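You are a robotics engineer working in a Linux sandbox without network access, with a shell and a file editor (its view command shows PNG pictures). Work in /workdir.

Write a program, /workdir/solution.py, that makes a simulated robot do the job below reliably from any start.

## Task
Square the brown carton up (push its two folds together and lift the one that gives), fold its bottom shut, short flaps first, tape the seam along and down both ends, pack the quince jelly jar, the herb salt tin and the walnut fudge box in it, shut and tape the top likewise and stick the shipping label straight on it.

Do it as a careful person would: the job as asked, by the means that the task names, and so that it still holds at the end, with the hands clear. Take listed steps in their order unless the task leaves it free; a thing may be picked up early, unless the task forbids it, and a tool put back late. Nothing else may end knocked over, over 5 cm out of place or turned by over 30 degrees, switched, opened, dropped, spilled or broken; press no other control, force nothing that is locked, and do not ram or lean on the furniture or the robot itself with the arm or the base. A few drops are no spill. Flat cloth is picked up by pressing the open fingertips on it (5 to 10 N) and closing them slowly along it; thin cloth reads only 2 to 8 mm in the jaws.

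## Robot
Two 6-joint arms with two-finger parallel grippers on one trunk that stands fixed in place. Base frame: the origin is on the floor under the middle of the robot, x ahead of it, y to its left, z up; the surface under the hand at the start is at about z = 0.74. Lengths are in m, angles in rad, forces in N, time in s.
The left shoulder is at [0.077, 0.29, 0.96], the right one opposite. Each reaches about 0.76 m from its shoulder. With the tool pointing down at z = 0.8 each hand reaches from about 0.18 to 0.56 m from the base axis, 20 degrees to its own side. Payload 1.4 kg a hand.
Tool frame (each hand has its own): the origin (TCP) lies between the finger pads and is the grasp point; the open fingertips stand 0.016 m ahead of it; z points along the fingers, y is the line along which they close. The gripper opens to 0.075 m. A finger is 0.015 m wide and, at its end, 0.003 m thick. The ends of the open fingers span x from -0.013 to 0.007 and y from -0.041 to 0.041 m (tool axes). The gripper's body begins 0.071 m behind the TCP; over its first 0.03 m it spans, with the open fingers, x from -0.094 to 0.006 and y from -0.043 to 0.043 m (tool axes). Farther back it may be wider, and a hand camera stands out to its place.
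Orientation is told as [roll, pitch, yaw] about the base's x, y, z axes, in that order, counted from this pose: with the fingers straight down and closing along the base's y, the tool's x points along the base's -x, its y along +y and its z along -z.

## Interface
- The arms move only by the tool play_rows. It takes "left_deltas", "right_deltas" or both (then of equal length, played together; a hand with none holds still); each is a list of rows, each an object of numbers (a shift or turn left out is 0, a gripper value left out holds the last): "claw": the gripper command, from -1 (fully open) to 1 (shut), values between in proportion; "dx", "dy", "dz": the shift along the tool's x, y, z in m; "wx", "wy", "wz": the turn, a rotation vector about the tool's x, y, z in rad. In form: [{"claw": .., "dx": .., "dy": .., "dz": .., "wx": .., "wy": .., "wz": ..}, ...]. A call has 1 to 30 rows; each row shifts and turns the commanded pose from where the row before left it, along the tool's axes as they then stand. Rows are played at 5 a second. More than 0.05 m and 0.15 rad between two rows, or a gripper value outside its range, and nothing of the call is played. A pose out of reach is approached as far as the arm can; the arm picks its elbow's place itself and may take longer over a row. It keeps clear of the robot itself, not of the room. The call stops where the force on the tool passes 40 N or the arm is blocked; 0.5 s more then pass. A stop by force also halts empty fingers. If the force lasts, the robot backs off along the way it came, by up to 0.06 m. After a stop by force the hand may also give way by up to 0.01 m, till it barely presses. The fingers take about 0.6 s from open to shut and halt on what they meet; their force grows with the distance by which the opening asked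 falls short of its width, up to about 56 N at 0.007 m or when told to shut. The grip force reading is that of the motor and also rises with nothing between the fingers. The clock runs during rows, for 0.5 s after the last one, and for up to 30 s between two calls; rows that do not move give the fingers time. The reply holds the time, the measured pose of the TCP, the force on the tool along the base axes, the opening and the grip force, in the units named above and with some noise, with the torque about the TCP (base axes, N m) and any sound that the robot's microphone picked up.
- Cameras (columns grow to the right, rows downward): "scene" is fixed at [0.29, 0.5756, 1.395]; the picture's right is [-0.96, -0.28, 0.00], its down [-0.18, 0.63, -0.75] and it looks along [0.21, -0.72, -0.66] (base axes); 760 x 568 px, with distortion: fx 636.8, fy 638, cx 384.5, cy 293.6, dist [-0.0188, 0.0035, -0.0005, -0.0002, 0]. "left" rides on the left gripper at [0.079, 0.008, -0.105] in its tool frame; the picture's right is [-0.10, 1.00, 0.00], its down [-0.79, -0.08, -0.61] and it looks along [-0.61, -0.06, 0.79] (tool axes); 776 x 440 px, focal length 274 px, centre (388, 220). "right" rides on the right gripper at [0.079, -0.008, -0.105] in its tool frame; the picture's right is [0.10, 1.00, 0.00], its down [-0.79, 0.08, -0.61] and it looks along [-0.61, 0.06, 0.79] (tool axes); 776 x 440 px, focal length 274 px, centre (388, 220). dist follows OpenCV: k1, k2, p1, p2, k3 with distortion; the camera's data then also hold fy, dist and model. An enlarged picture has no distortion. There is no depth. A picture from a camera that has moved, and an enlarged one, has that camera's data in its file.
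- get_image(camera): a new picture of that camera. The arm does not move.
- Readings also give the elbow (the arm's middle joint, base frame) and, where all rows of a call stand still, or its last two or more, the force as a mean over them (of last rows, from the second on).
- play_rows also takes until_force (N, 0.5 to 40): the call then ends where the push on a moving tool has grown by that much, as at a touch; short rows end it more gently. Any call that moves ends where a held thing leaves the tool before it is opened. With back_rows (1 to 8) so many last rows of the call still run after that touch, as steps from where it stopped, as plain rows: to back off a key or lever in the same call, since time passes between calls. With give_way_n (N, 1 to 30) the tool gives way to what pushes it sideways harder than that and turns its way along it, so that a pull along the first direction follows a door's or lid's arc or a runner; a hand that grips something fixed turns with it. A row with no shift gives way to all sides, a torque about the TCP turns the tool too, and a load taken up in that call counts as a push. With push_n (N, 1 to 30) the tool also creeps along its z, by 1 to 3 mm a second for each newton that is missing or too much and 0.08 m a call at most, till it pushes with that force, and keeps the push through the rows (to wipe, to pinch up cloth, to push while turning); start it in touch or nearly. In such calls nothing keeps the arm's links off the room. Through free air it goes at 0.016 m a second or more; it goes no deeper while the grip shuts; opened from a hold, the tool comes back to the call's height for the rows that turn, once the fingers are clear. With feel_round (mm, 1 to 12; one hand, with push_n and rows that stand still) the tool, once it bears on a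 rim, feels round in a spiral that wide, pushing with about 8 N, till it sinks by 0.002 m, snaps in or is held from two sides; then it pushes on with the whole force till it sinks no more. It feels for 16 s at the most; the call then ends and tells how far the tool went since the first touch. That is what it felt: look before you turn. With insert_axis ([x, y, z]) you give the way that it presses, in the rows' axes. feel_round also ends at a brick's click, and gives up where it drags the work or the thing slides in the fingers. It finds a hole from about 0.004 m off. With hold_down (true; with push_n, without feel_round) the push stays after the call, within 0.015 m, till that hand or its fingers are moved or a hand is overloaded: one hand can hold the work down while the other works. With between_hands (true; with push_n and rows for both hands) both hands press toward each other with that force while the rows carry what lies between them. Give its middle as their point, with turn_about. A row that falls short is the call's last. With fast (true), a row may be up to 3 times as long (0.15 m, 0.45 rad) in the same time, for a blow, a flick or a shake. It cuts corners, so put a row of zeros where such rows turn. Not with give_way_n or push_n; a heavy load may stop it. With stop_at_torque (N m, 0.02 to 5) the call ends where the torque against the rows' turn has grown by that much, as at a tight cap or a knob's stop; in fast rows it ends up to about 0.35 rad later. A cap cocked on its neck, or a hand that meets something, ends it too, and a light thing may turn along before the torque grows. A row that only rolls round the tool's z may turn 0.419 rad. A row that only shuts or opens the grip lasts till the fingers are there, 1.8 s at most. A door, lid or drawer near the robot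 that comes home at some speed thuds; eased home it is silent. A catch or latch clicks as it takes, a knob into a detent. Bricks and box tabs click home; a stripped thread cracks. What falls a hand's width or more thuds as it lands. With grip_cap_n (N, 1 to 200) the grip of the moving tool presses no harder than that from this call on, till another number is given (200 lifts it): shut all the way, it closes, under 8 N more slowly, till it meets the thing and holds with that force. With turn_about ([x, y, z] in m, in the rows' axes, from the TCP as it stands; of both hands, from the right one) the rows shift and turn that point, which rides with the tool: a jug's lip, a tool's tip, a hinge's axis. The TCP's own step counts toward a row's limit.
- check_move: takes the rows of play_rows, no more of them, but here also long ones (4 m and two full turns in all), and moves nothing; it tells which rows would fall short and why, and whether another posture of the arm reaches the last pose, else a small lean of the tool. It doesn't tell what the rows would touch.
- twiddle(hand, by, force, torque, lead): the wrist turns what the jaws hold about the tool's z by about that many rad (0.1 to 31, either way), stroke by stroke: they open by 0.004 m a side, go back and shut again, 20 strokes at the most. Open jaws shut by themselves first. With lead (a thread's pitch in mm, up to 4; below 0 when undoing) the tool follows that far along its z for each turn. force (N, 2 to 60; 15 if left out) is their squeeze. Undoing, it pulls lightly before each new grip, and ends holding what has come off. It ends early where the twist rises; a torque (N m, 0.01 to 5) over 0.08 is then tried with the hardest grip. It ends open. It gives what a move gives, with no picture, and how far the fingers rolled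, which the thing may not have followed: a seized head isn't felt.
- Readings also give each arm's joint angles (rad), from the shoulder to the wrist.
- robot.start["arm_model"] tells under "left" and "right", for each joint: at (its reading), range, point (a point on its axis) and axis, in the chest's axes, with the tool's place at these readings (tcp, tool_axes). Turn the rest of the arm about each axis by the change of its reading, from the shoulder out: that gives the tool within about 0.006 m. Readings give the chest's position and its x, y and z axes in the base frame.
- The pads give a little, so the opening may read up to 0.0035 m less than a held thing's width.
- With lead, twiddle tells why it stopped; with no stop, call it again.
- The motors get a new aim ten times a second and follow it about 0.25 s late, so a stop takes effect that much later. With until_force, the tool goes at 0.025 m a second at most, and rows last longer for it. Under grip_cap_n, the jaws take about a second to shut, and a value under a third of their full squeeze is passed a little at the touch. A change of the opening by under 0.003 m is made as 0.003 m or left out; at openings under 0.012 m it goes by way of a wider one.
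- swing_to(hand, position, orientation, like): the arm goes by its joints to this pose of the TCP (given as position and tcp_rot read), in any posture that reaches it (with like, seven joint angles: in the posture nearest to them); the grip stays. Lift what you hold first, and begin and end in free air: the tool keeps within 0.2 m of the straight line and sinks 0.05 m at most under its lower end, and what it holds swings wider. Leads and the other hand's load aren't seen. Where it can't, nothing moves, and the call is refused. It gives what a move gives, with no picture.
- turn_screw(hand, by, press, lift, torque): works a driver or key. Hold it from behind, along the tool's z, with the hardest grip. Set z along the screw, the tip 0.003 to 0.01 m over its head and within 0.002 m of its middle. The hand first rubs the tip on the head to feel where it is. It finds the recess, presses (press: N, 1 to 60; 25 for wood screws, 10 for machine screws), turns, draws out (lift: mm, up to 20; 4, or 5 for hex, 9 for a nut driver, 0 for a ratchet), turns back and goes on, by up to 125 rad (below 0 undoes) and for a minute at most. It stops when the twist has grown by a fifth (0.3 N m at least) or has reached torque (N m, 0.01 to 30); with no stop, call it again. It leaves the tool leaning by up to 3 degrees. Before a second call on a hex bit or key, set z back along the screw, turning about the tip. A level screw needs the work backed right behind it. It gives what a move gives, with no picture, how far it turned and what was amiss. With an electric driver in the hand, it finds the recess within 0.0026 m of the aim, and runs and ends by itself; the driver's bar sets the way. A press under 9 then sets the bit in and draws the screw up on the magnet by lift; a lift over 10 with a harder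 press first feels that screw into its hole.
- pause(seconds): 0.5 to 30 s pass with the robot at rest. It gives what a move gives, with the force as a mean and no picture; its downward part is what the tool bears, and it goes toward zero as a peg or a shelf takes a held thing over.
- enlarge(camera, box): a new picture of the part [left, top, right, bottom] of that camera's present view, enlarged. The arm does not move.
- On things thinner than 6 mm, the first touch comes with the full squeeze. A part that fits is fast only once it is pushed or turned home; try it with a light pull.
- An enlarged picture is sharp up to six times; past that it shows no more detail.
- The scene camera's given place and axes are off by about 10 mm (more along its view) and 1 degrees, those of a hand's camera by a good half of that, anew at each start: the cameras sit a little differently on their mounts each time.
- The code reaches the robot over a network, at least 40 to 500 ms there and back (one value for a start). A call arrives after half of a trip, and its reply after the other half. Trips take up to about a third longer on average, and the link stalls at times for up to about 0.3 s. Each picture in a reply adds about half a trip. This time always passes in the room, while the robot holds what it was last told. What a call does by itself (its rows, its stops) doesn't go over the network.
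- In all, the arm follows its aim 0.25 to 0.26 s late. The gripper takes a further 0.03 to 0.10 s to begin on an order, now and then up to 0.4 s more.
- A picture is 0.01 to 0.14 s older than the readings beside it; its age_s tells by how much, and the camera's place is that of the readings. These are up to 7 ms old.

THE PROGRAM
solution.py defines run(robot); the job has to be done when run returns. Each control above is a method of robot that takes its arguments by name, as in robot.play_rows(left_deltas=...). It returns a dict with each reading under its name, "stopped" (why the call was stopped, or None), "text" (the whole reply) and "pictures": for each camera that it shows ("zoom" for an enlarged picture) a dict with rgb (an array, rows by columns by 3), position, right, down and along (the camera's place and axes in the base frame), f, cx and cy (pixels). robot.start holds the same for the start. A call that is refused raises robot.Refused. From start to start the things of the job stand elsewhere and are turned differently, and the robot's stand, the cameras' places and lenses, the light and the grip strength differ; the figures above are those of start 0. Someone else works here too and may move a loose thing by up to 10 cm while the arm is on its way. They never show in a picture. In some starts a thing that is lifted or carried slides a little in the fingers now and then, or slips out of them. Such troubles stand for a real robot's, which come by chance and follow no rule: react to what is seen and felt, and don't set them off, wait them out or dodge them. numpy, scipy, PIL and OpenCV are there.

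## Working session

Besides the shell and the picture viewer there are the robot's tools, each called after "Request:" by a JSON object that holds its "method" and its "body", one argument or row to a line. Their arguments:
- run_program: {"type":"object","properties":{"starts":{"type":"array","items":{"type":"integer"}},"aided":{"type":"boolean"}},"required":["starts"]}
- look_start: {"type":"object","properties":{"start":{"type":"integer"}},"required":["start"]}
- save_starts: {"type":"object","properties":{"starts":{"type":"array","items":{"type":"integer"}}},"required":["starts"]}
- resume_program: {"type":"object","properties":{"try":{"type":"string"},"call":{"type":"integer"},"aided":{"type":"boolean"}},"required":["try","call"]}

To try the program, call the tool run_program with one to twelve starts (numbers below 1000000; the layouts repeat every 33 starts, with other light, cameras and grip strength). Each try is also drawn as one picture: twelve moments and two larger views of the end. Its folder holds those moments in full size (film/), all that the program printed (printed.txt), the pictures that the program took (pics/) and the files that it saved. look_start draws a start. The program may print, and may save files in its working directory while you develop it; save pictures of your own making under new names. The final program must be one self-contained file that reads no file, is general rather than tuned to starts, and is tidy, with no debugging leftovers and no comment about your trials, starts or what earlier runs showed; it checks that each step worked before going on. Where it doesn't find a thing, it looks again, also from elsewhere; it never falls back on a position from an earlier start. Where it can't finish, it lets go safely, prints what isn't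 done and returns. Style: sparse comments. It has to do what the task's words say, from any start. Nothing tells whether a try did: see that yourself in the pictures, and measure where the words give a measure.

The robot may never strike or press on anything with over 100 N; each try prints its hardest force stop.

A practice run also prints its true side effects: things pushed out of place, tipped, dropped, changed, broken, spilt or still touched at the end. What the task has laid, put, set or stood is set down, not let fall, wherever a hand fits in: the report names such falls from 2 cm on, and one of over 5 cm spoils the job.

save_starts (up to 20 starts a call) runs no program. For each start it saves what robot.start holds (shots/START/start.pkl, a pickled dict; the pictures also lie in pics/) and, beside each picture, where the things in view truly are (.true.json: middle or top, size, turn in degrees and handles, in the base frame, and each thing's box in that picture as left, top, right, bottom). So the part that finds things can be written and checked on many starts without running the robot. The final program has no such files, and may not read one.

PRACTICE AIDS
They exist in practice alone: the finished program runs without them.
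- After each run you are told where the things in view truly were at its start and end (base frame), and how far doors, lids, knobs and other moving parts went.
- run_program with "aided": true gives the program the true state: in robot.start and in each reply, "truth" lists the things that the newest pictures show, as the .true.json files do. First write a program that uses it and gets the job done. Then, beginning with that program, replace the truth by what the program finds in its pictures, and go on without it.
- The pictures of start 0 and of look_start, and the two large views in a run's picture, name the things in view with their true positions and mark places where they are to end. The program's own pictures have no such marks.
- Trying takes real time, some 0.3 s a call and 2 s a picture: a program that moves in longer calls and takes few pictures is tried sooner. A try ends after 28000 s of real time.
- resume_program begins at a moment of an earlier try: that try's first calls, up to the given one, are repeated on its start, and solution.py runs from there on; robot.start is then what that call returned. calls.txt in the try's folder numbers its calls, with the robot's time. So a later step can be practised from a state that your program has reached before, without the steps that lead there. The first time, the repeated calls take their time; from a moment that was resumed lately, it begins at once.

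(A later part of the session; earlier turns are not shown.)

```bash
cd /workdir && cat src/h_carton.py
```

```text
# ---------------------------------------------------------------- squaring up and moving the carton

SPOT = {False: (0.439, -0.176, rad(135)), True: (0.485, -0.203, rad(133))}
SQUARED, TURNED = (0.42, -0.156, rad(124)), (0.425, -0.18, rad(112))
PAD = np.array([.003, -OPEN / 2, .011])
EDGE = EY * (CREASE['front'] + FLAP)
SPLAY = rad(-18)


def beyond_tips(width):
    points = hand_points(width)
    return points[points[:, 2] < -0.012]


def touch_options(point, R, *turns):
    options, cost = variants(R, *turns)
    return pose(options, -options @ point), cost


def on_fold(angle, out=0.0, up=0.0):
    """Where a pad lies on the right wall, next to the fold that gives, in the carton's frame."""
    lean = rad(np.interp(angle, [50, 100], [40, 22]))
    W = Carton(np.eye(4), rad(angle)).wall('right')[0]
    point = apply(W, [np.interp(angle, [15, 50], [.1415, .1285]), -.072, -CARD]) + [out, 0, up]
    return pose(axes([-np.sin(lean), 0, -np.cos(lean)], -EY), point)


def on_strip(y, z):
    return shift([.022, y, z])


@cache
def pin_options():
    """Ways to pin the lower flap with which the upper flaps swing past the hand, and their costs."""
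    pins, cost = touch_options(TIP, axes([.4, .7, -1], -EX), (EX, 4), ([0, .85, .53], 18), (EZ, 12))
    P = apply(shift([.025, -.124, .005]) @ pins, beyond_tips(0))
    flaps = [Carton(np.eye(4), rad(angle)).solids()[str(flap)] for angle in range(20, 104, 2) for flap in (BACK, SHORTS[1])]
    free = np.min([distance(flap, P) for flap in flaps], (0, 2)) > 0.0035
    return pins[free], cost[free]


def plan_opening(rig, C):
    """How the left hand pins the lower flap and the right one lifts the fold, and the merit of that."""
    solids, (pins, cost) = rig.solids(without=rig.movable), pin_options()
    strip, push = C @ on_strip(-.117, .004), C[:3, :3] @ [0, 2, -8]
    stages = [(strip, solids, push), (C @ on_strip(-.145, .03), solids)]
    k, merit = rig['left'].best_of(pins, stages, beyond_tips(0), cost)
    if merit < 0.1:
        return None, None, merit
    solids.update(rig['left'].solids(strip @ pins[k], 0, push))
    pads, cost = touch_options(PAD, np.eye(3), (EY, 55), (EZ, 14), (EX, 7))
    stages = [(C @ on_fold(*p), solids) for p in ((2, .01, .035), (2, .014), (18,), (50,), (48, .02, .04), (103,))]
    j, other = rig['right'].best_of(pads, stages, beyond_tips(OPEN), cost)
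    return pins[k], pads[j], min(merit, other)


def plan_slide(rig, C, D):
    """The two hands' poses against the flat carton's folds, in its frame, and their merit."""
    holds, merit = {}, 1
    for hand, x in (('left', -.111), ('right', .256)):
        options, cost = touch_options(TIP, axes([-SIDE[hand] * .25, 0, -1], -EY), (EY, 10), (EX, 45), (EZ, 20))
        stages = [(T @ shift([x + SIDE[hand] * .008, 0, up]), rig.solids(None, rig.movable, flat=Carton(T, FLAT).solids()))
                  for T, up in ((C, .04), (C, 0), (D, 0))]
        k, own = rig[hand].best_of(options, stages, beyond_tips(0), cost, 0.015)
        holds[hand], merit = shift([x, 0, .002]) @ options[k], min(merit, own)
    return holds, merit


def flat_goal(rig):
    """The nearest place for the flat carton at which it can be opened and stood up."""
    C = rig.carton.frame
    x, y, turn = grid(np.arange(-2, 5) * .025, np.arange(-4, 2) * .03, rad([-30, -20, -10, 0, 10, 20]))
    costs = np.hypot(np.hypot(x, y), turn * 0.25) * 3
    rim = shell([-.11, -.127, .005], [.255, .127, .005], .03)
    best = (-9, None)
    for k in np.argsort(costs):
        D = shift([x[k], y[k], 0]) @ C @ shift(EX * .07) @ pose(rz(turn[k])) @ shift(-EX * .07)
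        worth = 0.6 if costs[k] else 1
        if best[0] >= min(worth - costs[k], 0.35):
            break
        if costs[k] and (rig.on_table(apply(D, [[.022, -.14, 0], [.26, -.072, 0]])).min() < 0.005 or
                         rig.room(apply(D, rim), rig.movable).min() < 0.02):
            continue
        merit = plan_opening(rig, D)[2]
        if merit > max(0.1, best[0] + costs[k]):
            merit = min(merit, plan_standing(rig, Carton(D, rad(45)))[0], plan_slide(rig, C, D)[1] if costs[k] else 1)
        if merit > 0.1:
            best = max(best, (min(merit, worth) - costs[k], D), key=lambda pair: pair[0])
    need(best[1] is not None, 'the flat carton lies out of reach')
    return best[1]


def slide_flat(rig, D):
    C = rig.carton.frame
    holds, merit = plan_slide(rig, C, D)
    need(merit > 0.1, 'the flat carton cannot be slid')

    def both(T, out=0.0, up=0.0):
        return {hand: T @ shift([SIDE[hand] * out, 0, up]) @ holds[hand] for hand in HANDS}

    def squeeze(T, force, down):
        return {hand: T[:3, :3] @ [-SIDE[hand] * force, 0, -down] for hand in HANDS}

    rig.travel(**both(C, .01, .04), jaws=dict.fromkeys(HANDS, 0))
    C = rig.confirm(0.015).frame
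    rig.settle(*HANDS)
    rig.expect(*(Carton(D, angle) for angle in sorted({FLAT, rig.carton.angle})))
    rig.move(**both(C, .01), step=.015, pushes=squeeze(C, 0, 1.5))
    for hand in HANDS:
        holds[hand] = raised(holds[hand], rig[hand].now()[2, 3] - rig[hand].aim[2, 3])
    rig.move(**both(C), step=.005, pushes=squeeze(C, 3.5, 1.5))
    rig.press(**squeeze(C, 3.5, .7))  # pressed down harder, the fingertips would jam on the table
    rig.debug('squeezed')
    rig.move(**both(D), step=.01, turn=.03, pushes=squeeze(D, 3.5, .7))
    rig.debug('slid')
    rig.move(**both(D, .01), step=.01, pushes=squeeze(D, 0, 0))
    rig.move(**both(D, .01, .05))
    rig.review()


def pin_flap(rig, c, pin):
    """Sets the left fingertips on the strip of the lower flap that the upper one leaves bare."""
    C, ajar = c.frame, c.angle > rad(5)
    y, too_far, lowest = -.1225 if ajar else -.127, 0.0, 0.0035
    for _ in range(8):
        rig.move(left=C @ on_strip(y - .008, .02) @ pin, pushes={'left': 0 * EZ}, step=.015)
        rig.move(left=[C @ on_strip(y - .001, .011) @ pin, C @ on_strip(y, .004) @ pin], step=.005)
        rig.press(left=C[:3, :3] @ [0, 1, -3])
        T = rig['left'].now()
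        miss = 0 if ajar else short_of_flap(rig.view('left'), C, apply(T, FINGER_ENDS.mean(0))) - 0.0034
        rig.debug(f'pin {y:.4f} {miss:.4f}')
        height = apply(inv(C) @ T, TIP)[2]
        lowest = min(lowest, height)
        if height > lowest + 0.0055:  # on top of the upper flap
            too_far, y = y, y - np.clip(-0.7 * miss, 0.002, 0.01)
        elif abs(miss) < 0.002 or (miss < 0.0042 and too_far - y < 0.0026):
            rig.press(left=C[:3, :3] @ [0, 3, -8])
            return
        else:
            y = min(y + np.clip(0.7 * miss, -0.008, 0.008), too_far - 0.002 if miss < 0.0042 else 0)
    raise Failed('the lower flap cannot be pinned')


def open_up(rig):
    """Pins the lower flap, pushes the right fold toward the left one and lifts it till the walls give."""
    c, first = rig.carton, np.degrees(rig.carton.angle)
    pin, pad, merit = plan_opening(rig, c.frame)
    need(merit > 0.1, 'the flat carton lies out of reach')
    rig['right'].point = PAD
    rig.travel(left=c.frame @ on_strip(-.145, .035) @ pin, right=c.frame @ on_fold(first, .01, .035) @ pad,
               jaws={'left': 0, 'right': OPEN})
    C = rig.confirm(0.015).frame
    pin_flap(rig, rig.carton, pin)
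    pinned_at = rig['left'].now()

    def fold(places, step, push=(0, 0, 0)):
        rig.move(right=[C @ on_fold(*np.atleast_1d(place)) @ pad for place in places], step=step, turn=.1,
                 pushes={'right': C[:3, :3] @ push})

    rig.expect(*(Carton(C, angle) for angle in (rad(45), FLAT, rad(10), rad(25))))
    fold([(first, .016, .015)], .01)
    rig.settle('right')
    fold([(first, .014)], .01, (0, 0, -2.5 * (first < 5)))
    fold([(first, .002)], .005, (-3.5, -.7, -2))
    rig.debug('touch')
    angle = first
    for last in [stop for stop in (18, 36, 58, 103) if stop > first + 5]:
        fold(np.arange(angle + 1, last + 1), *((.008, (-4, -.8, 1)) if angle == first else (.02, (-1.5, -.7, 0))))
        rig.debug(f"{last} {gap(rig['left'].now(), pinned_at)[0]:.4f} {gap(rig['right'].now(), rig['right'].aim)[0]:.4f}")
        angle = last
        held = gap(rig['left'].now(), pinned_at)[0] < 0.011 and gap(rig['right'].now(), rig['right'].aim)[0] < 0.024
        if not held:
            break
    rest = 48 if held and angle > 90 else first
    fold([*((t, .004) for t in np.linspace(angle * 0.92, rest, 7)), (rest, .025, .01), (rest, .025, .05)], .025)
    rig.debug('eased')
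    rig.press(left=0 * EZ)
    rig.move(left=C @ on_strip(-.155, .04) @ pin)
    rig.debug('unpinned')
    rig['right'].point = TIP
    rig.believe(rig.outcomes[0])
    rig.travel(left=REST['left'])
    rig.review()


def slanted(slant, side):
    """The tool's axes with the jaws astride a flap, coming in over its free edge at a slant."""
    z = np.c_[np.sin(rad(slant)), -np.cos(rad(slant)), 0 * slant]
    y = side[:, None] * EZ
    return np.stack([np.cross(y, z), y, z], -1)


def pinches(slants, places, depth):
    """Ways to take a flap by its faces, in the flap's frame, with the slant and the place of each."""
    slant, place, side = grid(slants, places, (-1, 1))
    tips = np.c_[place, 0 * place + FLAP - depth, 0 * place]
    holds = pose(slanted(slant, side), tips) @ shift(-TIP)
    card = apply(inv(holds), shell([-.1, 0, 0], [.1, FLAP, 0], .01))
    free = np.min([distance(solid, card) for solid in palm_solids(np.eye(4), -.066)], (0, 2)) > 0.006
    return holds[free], slant[free], place[free]


def pinched(rig, *hands):
    need(min(rig[hand].width for hand in hands) > 0.0008, 'a flap is not between the fingers')


def tilted(E, degrees):
    """The carton's frame when it is tilted about the far edge of its lowest flap, which lies at E."""
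    return E @ pose(rx(-rad(degrees))) @ shift(-EDGE)


def astride(F, degrees, aside):
    """A flap's frame, tipped outward about its free edge and shifted to its outer side."""
    return F @ shift(EY * FLAP) @ pose(rx(-rad(degrees))) @ shift([0, -FLAP, -aside])


def rising(c, lift, askew):
    """The states of the half-open carton on its way from lying to standing at the work spot."""
    goal = standing(*np.add(SPOT[False], [0, 0, rad(askew)]), c.angle)
    first, last = c.frame @ shift(EDGE), goal.frame @ shift(EDGE) @ pose(rx(np.pi / 2))
    way = [(0, 34, 0, .5), (.05, 38, .6, 1), (.25, 45, 1, 1), (.5, 52, 1, 1), (.75, 62, 1, 1), (1, 72, .5, 1),
           (1, 78, 0, .5), (1, 90, 0, .1)]
    return [c.but(tilted(raised(between(first, last, t), up * lift), tilt), flaps={BACK: SPLAY * hanging})
            for t, tilt, up, hanging in way]


def before_flap(c, pitch):
    return shift(EZ * .015 - c.frame[:3, 1] * .035) @ astride(c.flap(*BACK), pitch, .022)


def plan_standing(rig, c, askews=(0,)):
    """The merit of the right hand's best hold on the upper long flap, that hold, its pitch, and the carton's way."""
    holds, slant, place = pinches(range(-56, 57, 8), (-.06, -.03, 0, .03, .06), 0.035)
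    around, best = rig.solids(without=rig.movable), (-9, None, None, None)
    for askew, lift, pitch in zip(*grid(askews, (.03, .06, .09), (40, 52))):
        way, extra = rising(c, lift, askew), lift + 0.005 * (pitch + askew) - 0.23
        stages = [(T, {**around, **s.solids([BACK])})
                  for T, s in ((before_flap(c, pitch), c), *((s.flap(*BACK), s) for s in way))]
        k, merit = rig['right'].best_of(holds, stages, hand_points(.02), abs(place) * 2 + abs(slant) * .002)
        merit = min(merit, rig.room(np.vstack([s.points() for s in way]), rig.movable).min() / 0.025)
        best = max(best, (merit - extra, holds[k], pitch, way), key=lambda plan: plan[0])
        if merit > 0.7:
            break
    return best


def stand_up(rig):
    """The right hand takes the half-open carton by its upper long flap and stands it bottom up."""
    c = rig.carton
    merit, H, pitch, way = plan_standing(rig, c, (0, 20, 40))
    need(merit > -0.1, 'the right hand finds no way to stand the carton up')
    A = astride(c.flap(*BACK), pitch, .022) @ H
    rig.travel(right=before_flap(c, pitch) @ H, jaws={'right': OPEN})
    rig.confirm()
    rig.expect(way[-1], c)
    rig.move(right=A, step=.015)
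    skews = np.linspace(pitch, 0, 7)
    widths = 0.035 * np.sin(rad(skews)) + 0.004
    path = [astride(c.but(tilted(c.frame @ shift(EDGE), .7 * (pitch - skew))).flap(*BACK, -rad(.3 * (pitch - skew))),
                    skew, (width - 0.004) / 2) @ H for skew, width in zip(skews, widths)]
    rig.play({'right': [between(A, path[0], .5), path[0], path[0], *path, path[-1], path[-1]]},
             {'right': [widths[0] + .004] * 3 + [*widths[1:-1], 0]})
    pinched(rig, 'right')
    poses = [s.flap(*BACK) @ H for s in way]
    for part in (poses[1:6], poses[6:]):
        rig.move(right=part, step=.022)
    rig.settle('right', tries=1)
    rig.debug('stood')
    rig.grip('right', [.01, .03, .05], 5)
    rig.debug('let go')
    rig.move(right=raised(poses[-1], 0.012) @ shift(-EZ * 0.06))
    rig.review()


def square_up(rig, most=152):
    """Both hands take a long flap and push the two sharp folds together, past square, so that it stays square."""
    c, flaps = rig.carton, {'right': BACK, 'left': FRONT}
    holds, slant, place = pinches(range(-48, 49, 8), (-.06, -.03, 0, .03, .06), 0.035)

    def sheared(angle, up=0.006):
        s = standing(*SQUARED, rad(angle))
        return s.but(raised(s.frame, up), flaps=dict.fromkeys(flaps.values(), SPLAY))

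    states = [c.but(raised(c.frame, 0.006), flaps=dict.fromkeys(flaps.values(), SPLAY)), sheared(95), sheared(most)]
    H = {}
    for hand, flap in flaps.items():
        stages = []
        for s, out in ((states[0], .04), *((s, 0) for s in states)):
            other = rig['right'].solids(s.flap(*BACK) @ H['right'], .02) if H else {}
            stages.append((s.flap(*flap) @ shift(EY * out), {**rig.solids(carton=s.solids([flap])), **other}))
        H[hand] = holds[rig[hand].select('square the carton', holds, stages, hand_points(.02),
                                         abs(place) * 2 + abs(slant) * .002)]

    def both(states):
        return {hand: [s.flap(*flap) @ H[hand] for s in states] for hand, flap in flaps.items()}

    A = {hand: astride(c.flap(*flap), np.degrees(c.flaps.get(flap, 0) - SPLAY), 0) @ H[hand]
         for hand, flap in flaps.items()}
    rig.travel(**{hand: T @ shift(-EZ * .055) for hand, T in A.items()}, jaws=dict.fromkeys(HANDS, .06))
    rig.confirm(0.012)
    rig.expect(standing(*SQUARED, rad(88)).folded(-6, -6))
    rig.move(**A, step=.02)
    rig.together(both([states[0].but(c.frame)]), jaws=dict.fromkeys(HANDS, 0))
    rig.press(2, left=0 * EZ)
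    pinched(rig, *HANDS)
    rig.together(both([states[0], *map(sheared, np.linspace(np.degrees(c.angle) + 10, most, 11))]), .02)
    rig.call('pause', seconds=4)
    rig.debug('sheared')
    rig.together(both([*map(sheared, np.linspace(most, 88, 6)), sheared(88, 0)]), .02)
    rig.play({hand: [rig[hand].aim] * 3 for hand in HANDS}, dict.fromkeys(HANDS, .05))
    rig.move(**{hand: raised(rig[hand].aim, .012) @ shift(-EZ * .075) for hand in HANDS})
    rig.review()


def off_corner(normals):
    """A cost for each way, in the tool's axes, to press on a wall: only a pad's corner both grips and lets it swing."""
    x, _, z = normals.T
    return 0.3 * np.abs(np.arccos(z) - rad(55)) + 4 * np.maximum(0, np.maximum(x - .75, z - .72))


def turn_over(rig):
    """Two fingertips lift the carton by its ends and roll it toward its heavy, shut side."""
    c, lid = rig.carton, rig.carton.lid()
    first = lid[2, 2] > 0.5
    pivot = apply(lid, [0, 0, -.079])
    start, end = planar(*pivot[:2], heading(lid[:3, 0]), pivot[2]), planar(*TURNED, .821)
    way = [(0, pivot[2], 0, 0), (.15, .875, 10, 10), (.5, .9, 36, 36), (1, .89, 65, 65), (1, end[2, 3], 65, 90)]
    frames = [between(start, end, t) for t, *_ in way]
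    frames = [raised(P, z - P[2, 3]) for P, (_, z, *_) in zip(frames, way)]
    H = {}
    for hand in HANDS:
        inward = EX * SIDE[hand]
        F = shift(-inward * (LONG / 2 + CARD))
        stages = [(start @ shift(-inward * .02) @ F, rig.solids())]
        for P, (*_, turn, roll) in zip(frames, way):
            T = P @ pose(rx(rad(turn))) @ F
            body = c.but(P @ pose(rx(rad(roll))) @ inv(start) @ c.frame).solids()
            stages.append((T, rig.solids(carton=body), P[:3, :3] @ inward * 7))
        H[hand] = F @ rig[hand].choose('turn the carton over', stages, lambda R: off_corner(inward @ R))

    def both(P, turn, out=0.0):
        return {hand: P @ pose(rx(rad(turn)), -EX * SIDE[hand] * out) @ H[hand] for hand in HANDS}

    def squeeze(P, force, up=0.0):
        return {hand: P[:3, 0] * SIDE[hand] * force + EZ * up for hand in HANDS}

    rig.travel(**both(start, 0, .02), jaws=dict.fromkeys(HANDS, 0))
    rig.confirm()
    on_side, shut = (c.but(end @ pose(rx(rad(roll))) @ inv(start) @ c.frame) for roll in (90 * first, 0))
    rig.expect(standing(*TURNED, upright=True), on_side.resting(), shut.resting())
    rig.move(**both(start, 0, .004), step=.01)
    rig.settle(*HANDS)
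    rig.move(**both(start, 0), step=.005, pushes=squeeze(start, 7))
    for P, (*_, turn, roll) in zip(frames[1:], way[1:]):
        rig.together(both(P, turn), .015, .09, pushes=squeeze(P, 7, .6 * (roll < 90)))
        rig.debug(f'turn {roll}')
    rig.press(**squeeze(end, 0))
    rig.move(**both(end, 65, .03), step=.012)
    rig.things['carton'] = {**rig.outcomes[0].solids(), 'side': box(end, [-.11, -.11, -.1], [.11, .11, .075])}
    rig.travel(**REST)
    rig.review()


def turned_over(rig):
    """Whether the carton stands upright. Its outline is the same either way up, so the tape has to tell."""
    c = rig.carton
    if abs(c.frame[2, 1]) > 0.7:
        place = (*c.middle()[:2], heading(c.frame[:3, 0]), c.angle)
        bottom_up = standing(*place).folded(90, 90, 90)
        cover = tape_cover(rig.views, bottom_up.lid(), np.arange(-.08, .081, .01))
        if np.isfinite(cover) and c.upright() == (cover > 0.5):
            rig.believe(bottom_up if cover > 0.5 else standing(*place, True))
    return rig.carton.upright()


def at_spot(c, spot, within=0.014, degrees=4.5):
    x, y, yaw = spot
    return np.linalg.norm(c.middle()[:2] - [x, y]) < within and abs(wrap(heading(c.frame[:3, 0]) - yaw)) < rad(degrees)


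def lead(rig, flaps, way):
    """A hand takes one of these upright flaps from above, and by it leads the carton through the given states."""
    c, plans = rig.carton, []
    holds, slant, place = pinches(range(-80, 81, 8), (-.07, -.04, -.02, 0, .02, .04, .07), .03)
    cost = abs(slant) * .003 + abs(place) * 3
    for hand, flap in (('right', BACK), ('right', FRONT), ('left', FRONT), ('left', BACK)):
        if flap in flaps:
            stages = [(raised(s.flap(*flap), up), rig.solids(carton=s.solids([flap])))
                      for s, up in ((c, .045), *((s, 0) for s in (c, *way)), (way[-1], .045))]
            k, merit = rig[hand].best_of(holds, stages, hand_points(.04), cost)
            plans.append((min(merit, 0.4), hand, [s.flap(*flap) @ holds[k] for s in (c, *way)]))
    merit, hand, path = max(plans, key=lambda plan: plan[0])
    need(merit > 0.1, 'no hand finds a way to take the carton by a flap')
    rig.travel(**{other_of(hand): REST[other_of(hand)]})
    rig.travel(**{hand: raised(path[0], 0.045)}, jaws={hand: 0.05})
    rig.confirm(0.012)
    rig.expect(way[-1])
    rig.move(**{hand: path[0]}, step=0.02)
    rig.settle(hand)
    rig.grip(hand, [.03, .015, .005, 0], 5)
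    pinched(rig, hand)
    rig.move(**{hand: path[1:]}, step=0.015, turn=0.07)
    rig.settle(hand)
    rig.grip(hand, 0.04, 4)
    rig.move(**{hand: raised(path[-1], 0.045)})
    rig.review()


def shift_carton(rig, spot):
    c = rig.carton
    goal = standing(*spot, c.angle, c.upright()).frame
    lead(rig, (FRONT, BACK), [c.but(raised(between(c.frame, goal, t), 0.003 * (t < 1))) for t in (.2, .8, 1)])


def splay(rig, flap):
    """Bends a long flap outward, off the way of the short ones."""
    lead(rig, [flap], [rig.carton.but(flaps={flap: rad(angle)}) for angle in (-12, -24, -6)])
```

```bash
cd /workdir && grep -n "MARK short0" -A70 runs/098_start204/log.txt | cut -c1-260 | head -120; cat tmp/t69.py; cat tmp/dry.sh
```

```text
33:MARK short0 call 141
34-[145 247s] lead? [ 418 -164  866] yaw=120 up=-1.00 wall=87.4 bb=-4 fb=-5 lb=83 rb=86 | err=[-2.2  3.1  0.1] rot=[-0.  -0.  -0.4] wall-0.8  sl:0.65/2.6 
35-[153 256s] lead [ 438 -178  866] yaw=134 up=-1.00 wall=87.3 bb=-4 fb=-5 lb=83 rb=86 | err=[0.2 2.3 0.1] rot=[-0.  -0.  -0.2] wall-1.9  slr:0.62/2.4 
36-  low l bend a long flap: m=0.22 z=[ 0.68 -0.71 -0.17]
37-[159 271s] pinch_end? [ 438 -178  866] yaw=134 up=-1.00 wall=87.3 bb=-4 fb=-5 lb=83 rb=86 | err=[-0.6  1.   0.1] rot=[-0.   0.  -0.5] wall-0.3  sl:0.78/3.6 slr:0.72/2.2 
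38-[168 285s] (held) [ 435 -178  866] yaw=133 up=-1.00 wall=87.3 bb=-4 fb=-4 lb=104 rb=103 l:[ 76 -79  55] e=[1 1 1] r:[  2  36 -16] e=[ 3  7 -5]
39-[170 288s] (rolled) [ 436 -179  866] yaw=133 up=-1.00 wall=87.3 bb=-4 fb=79 lb=104 rb=103 l:[ 76 -16   9] e=[0 6 1] r:[  2  35 -17] e=[ 2  7 -6]
40-[178 298s] let_spring [ 439 -177  866] yaw=134 up=-1.00 wall=87.3 bb=-4 fb=45 lb=88 rb=86 | err=[-2.3  0.2  0.1] rot=[-0.   0.   0.3] wall-1.7  slr:0.77/1.7 
41-[182 302s] pinch_end? [ 439 -177  866] yaw=134 up=-1.00 wall=87.3 bb=-4 fb=45 lb=88 rb=86 | err=[-1.6  1.2  0.1] rot=[-0.   0.   0.4] wall-1.1  slr:0.78/2.4 
42-[188 314s] HITCH a long flap does not bend
43-[189 314s] (HITCH a long flap does not bend) [ 461 -194  903] yaw=137 up=-0.92 wall=88.9 bb=54 fb=45 lb=87 rb=88 l:[85 34 28] e=[-22   1  43] r:[ 75 247  58] e=[0 0 0]
44-Starting afresh, since a long flap does not bend.
45-  SHORT 196 move let_be right hand out of reach, approached as far as the arm can
46-  TEXT 196 right hand out of reach, approached as far as the arm can: row 6 (row 6: joint 4 at its end (1 is at the shoulder); short by 0.003 m and 0.0 rad)
47-[200 329s] persist [ 476 -265  866] yaw=138 up=-1.00 wall=88.9 bb=28 fb=44 lb=87 rb=86 | err=[-1.5  2.2  0.1] rot=[0. 0. 1.] wall-1.9 bb+10 slr:0.56/2.2 
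48-MARK s3 call 200
49-[205 337s] lead? [ 477 -263  866] yaw=137 up=-1.00 wall=88.9 bb=28 fb=42 lb=87 rb=86 | err=[-0.7 -0.   0.1] rot=[ 0.   0.  -1.4] wall-0.7  slr:0.59/2.5 
50-[216 350s] lead [ 444 -173  866] yaw=132 up=-1.00 wall=89.3 bb=28 fb=40 lb=86 rb=86 | err=[-4.2  0.2  0.1] rot=[ 0.   0.  -0.5] wall-0.3  slr:0.58/2.4 
51-  SHORT 217 sweep travel left hand out of reach, approached as far as the arm can
52-  TEXT 217 left hand out of reach, approached as far as the arm can: row 11 (row 11: the arm would meet the other arm; short by 0.028 m and 0.035 rad)
53-[217 355s] HITCH the left hand fell short
54-[218 355s] (HITCH the left hand fell short) [ 444 -173  866] yaw=132 up=-1.00 wall=89.3 bb=28 fb=40 lb=86 rb=86 l:[106 -42 219] e=[0 0 0] r:[ 74 -36  72] e=[ 4 -2 -3]
55-Starting afresh, since the left hand fell short.
56-  SHORT 219 press let_be left hand out of reach, approached as far as the arm can
57-  TEXT 219 left hand out of reach, approached as far as the arm can: row 1 (row 1: the arm would meet the other arm; short by 0.007 m and 0.017 rad)
58-  SHORT 220 press let_be left hand out of reach, approached as far as the arm can
59-  TEXT 220 left hand out of reach, approached as far as the arm can: row 1 (row 1: the arm would meet the other arm; short by 0.007 m and 0.017 rad)
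60-  SHORT 221 press let_be left hand out of reach, approached as far as the arm can
61-  TEXT 221 left hand out of reach, approached as far as the arm can: row 1 (row 1: the arm would meet the other arm; short by 0.007 m and 0.017 rad)
62-  SHORT 222 press let_be left hand out of reach, approached as far as the arm can
63-  TEXT 222 left hand out of reach, approached as far as the arm can: row 1 (row 1: the arm would meet the other arm; short by 0.007 m and 0.017 rad)
64-  SHORT 223 grip let_go left hand out of reach, approached as far as the arm can
65-  TEXT 223 left hand out of reach, approached as far as the arm can: row 1 (row 1: the arm would meet the other arm; short by 0.007 m and 0.017 rad)
66-  SHORT 224 grip let_go left hand out of reach, approached as far as the arm can
67-  TEXT 224 left hand out of reach, approached as far as the arm can: row 1 (row 1: the arm would meet the other arm; short by 0.007 m and 0.017 rad)
68-  SHORT 225 grip let_go left hand out of reach, approached as far as the arm can
69-  TEXT 225 left hand out of reach, approached as far as the arm can: row 1 (row 1: the arm would meet the other arm; short by 0.007 m and 0.017 rad)
70-  SHORT 226 grip let_go left hand out of reach, approached as far as the arm can
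71-  TEXT 226 left hand out of reach, approached as far as the arm can: row 1 (row 1: the arm would meet the other arm; short by 0.007 m and 0.017 rad)
72-[235 375s] persist [ 444 -172  866] yaw=132 up=-1.00 wall=89.3 bb=28 fb=40 lb=86 rb=86 | err=[-2.1  0.5  0.1] rot=[-0.   0.   0.2] wall-1.6  slr:0.59/1.8 
73-[239 380s] hold_shut? [ 444 -172  866] yaw=132 up=-1.00 wall=89.3 bb=28 fb=40 lb=86 rb=86 | err=[-1.4  1.   0.1] rot=[-0.   0.   0.4] wall-1.6  slr:0.82/1.9 
74-[245 389s] (pressed) [ 481 -138  866] yaw=125 up=-1.00 wall=89.5 bb=24 fb=44 lb=87 rb=87 l:[54 60  1] e=[20  4  1] r:[ 35 260 156] e=[ 0 -2  2]
75-[248 389s] hold_shut [ 481 -138  866] yaw=125 up=-1.00 wall=89.5 bb=24 fb=44 lb=87 rb=87 | err=[-1.8  0.3  0.1] rot=[-0.   0.   0.9] wall-1.0 bb+66 fb+46 slr:0.59/2.4 
76-[250 396s] pick_up gun at [ 375 -659] moved [-10  -2] err [ 4.9 -1.2] 1.0 tilt 0 1
77-MARK ready0 call 258
78-   259 [-135.  -48.   84.    0.    0.] at [-136    1  -47] w 21.7 F [-3. -3. -3.] 
79-   260 [-120.5  -48.    84.     1.5    0. ] at [-119   -2  -47] w 21.7 F [-6. -4. -1.] 
80-   261 [-120.5  -48.    84.     5.5    0.5] at [-120   -3  -46] w 21.7 F [-11.  -3.  -3.] 
81-   262 [-120.5  -35.    84.     5.5    0.8] at [-119   -3  -31] w 21.7 F [-5. -0. -8.] 
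82-   263 [-120.5  -22.    84.     5.5    0.8] at [-119   -4  -18] w 21.7 F [-6.  1. -8.] 
83-   264 [-120.5   -8.    84.     5.5    0.8] at [-117   -6    0] w 21.7 F [-4.  2. -5.] 
84-   265 [-120.5   -8.    84.     1.5    0.5] at [-102  -11    7] w 21.7 F [-0. -0. -4.] 
85-   266 [-118.5    6.    84.     1.5    0.3] at [-101   -3    8] w 21.7 F [ 1.  2. -9.] 
86-   267 [-110.     9.    83.     1.5   -0.5] at [-101   -2    9] w 21.7 F [-5. -4. -0.] 
87-   268 [-110.     8.4   82.     2.7   -5. ] at [-104   -3    9] w 21.7 F [-5. -4.  3.] 
88-   269 [-110.     9.    82.     1.    -0.5] at [-102   -1    7] w 21.7 F [-1.  1. -7.] 
89-   270 [-97.  13.  80.   1.   0.] at [-102   -3   15] w 21.7 F [-5. -4. -1.] 
90-   271 [-97.   12.   80.    0.5  -6. ] at [-102    1    9] w 21.7 F [-3. -3.  3.] 
91-   272 [-70.   12.   74.    0.5  -6. ] at [-45  19 -23] w 21.7 F [-3. -6. -1.] 
92-  low l hold the carton: m=-0.01 z=[ 0.25 -0.   -0.97]
93-     p=[486 -55 936] z=[ 0.25 -0.   -0.97] q=[ 0.84  0.94  0.71  1.33  1.75 -2.06] m=-0.00 carton ('front', 'bottom') 16
94-     p=[486 -55 936] z=[ 0.25 -0.   -0.97] q=[ 0.84  0.94  0.71  1.33  1.75 -2.06] m=-0.00 told right arm 6 -60
95-     p=[486 -55 936] z=[ 0.25 -0.   -0.97] q=[ 0.84  0.94  0.71  1.33  1.75 -2.06] m=-0.00 told right arm 6 -61
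96-     p=[486 -55 936] z=[ 0.25 -0.   -0.97] q=[ 0.84  0.94  0.71  1.33  1.75 -2.06] m=-0.00 told right arm 6 -64
97-     p=[486 -55 936] z=[ 0.25 -0.   -0.97] q=[ 0.84  0.94  0.71  1.33  1.75 -2.06] m=-0.00 told right arm 4 -58
98-     p=[486 -55 936] z=[ 0.25 -0.   -0.97] q=[ 0.84  0.94  0.71  1.33  1.75 -2.06] m=-0.00 told right arm 4 -66
99-     p=[486 -55 936] z=[ 0.25 -0.   -0.97] q=[ 0.84  0.94  0.71  1.33  1.75 -2.06] m=-0.00 told right arm 6 -60
100-[272 429s] HITCH the left hand finds no way to hold the carton
101-[273 429s] (HITCH the left hand finds no way to hold the carton) [ 480 -135  866] yaw=125 up=-1.00 wall=90.9 bb=24 fb=42 lb=120 rb=87 l:[50 62  2] e=[18  5  2] r:[-47  21 -23] e=[ 25  19 -35]
102-Starting afresh, since the left hand finds no way to hold the carton.
103-  TEXT 274 stopped in row 4 (left hand): the held thing left the tool; the commanded pose is now the measured one
import sys,os,glob,re; os.environ['DRY']='1'; sys.path.insert(0,'/workdir/dev')
from lab import *
import __main__, lab
__main__.__dict__.update({k:v for k,v in lab.__dict__.items() if not k.startswith('__')})
out={}
for f in sorted(glob.glob('/workdir/runs/09[0-7]*/tape_*.pkl')+glob.glob('/workdir/runs/089*/tape_*.pkl')):
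    views,F,lengths,t=pickle.load(open(f,'rb'))
    out.setdefault(f.split('/')[3],[]).append('%s:%.2f'%(f.split('/')[4][5:8],tape_cover(views,F,lengths)))
for k,v in out.items(): print(k,*v)
#!/bin/bash
# dry.sh "range(11)" [layouts...]
cd /workdir; export SKIP="low l square,low r fold,low l bend,gun[ 360 -660]30,low r take the gun"; SEED=${SEED:-1} timeout 560 python tmp/dall.py "$@" 2>&1 | cut -c1-220
```

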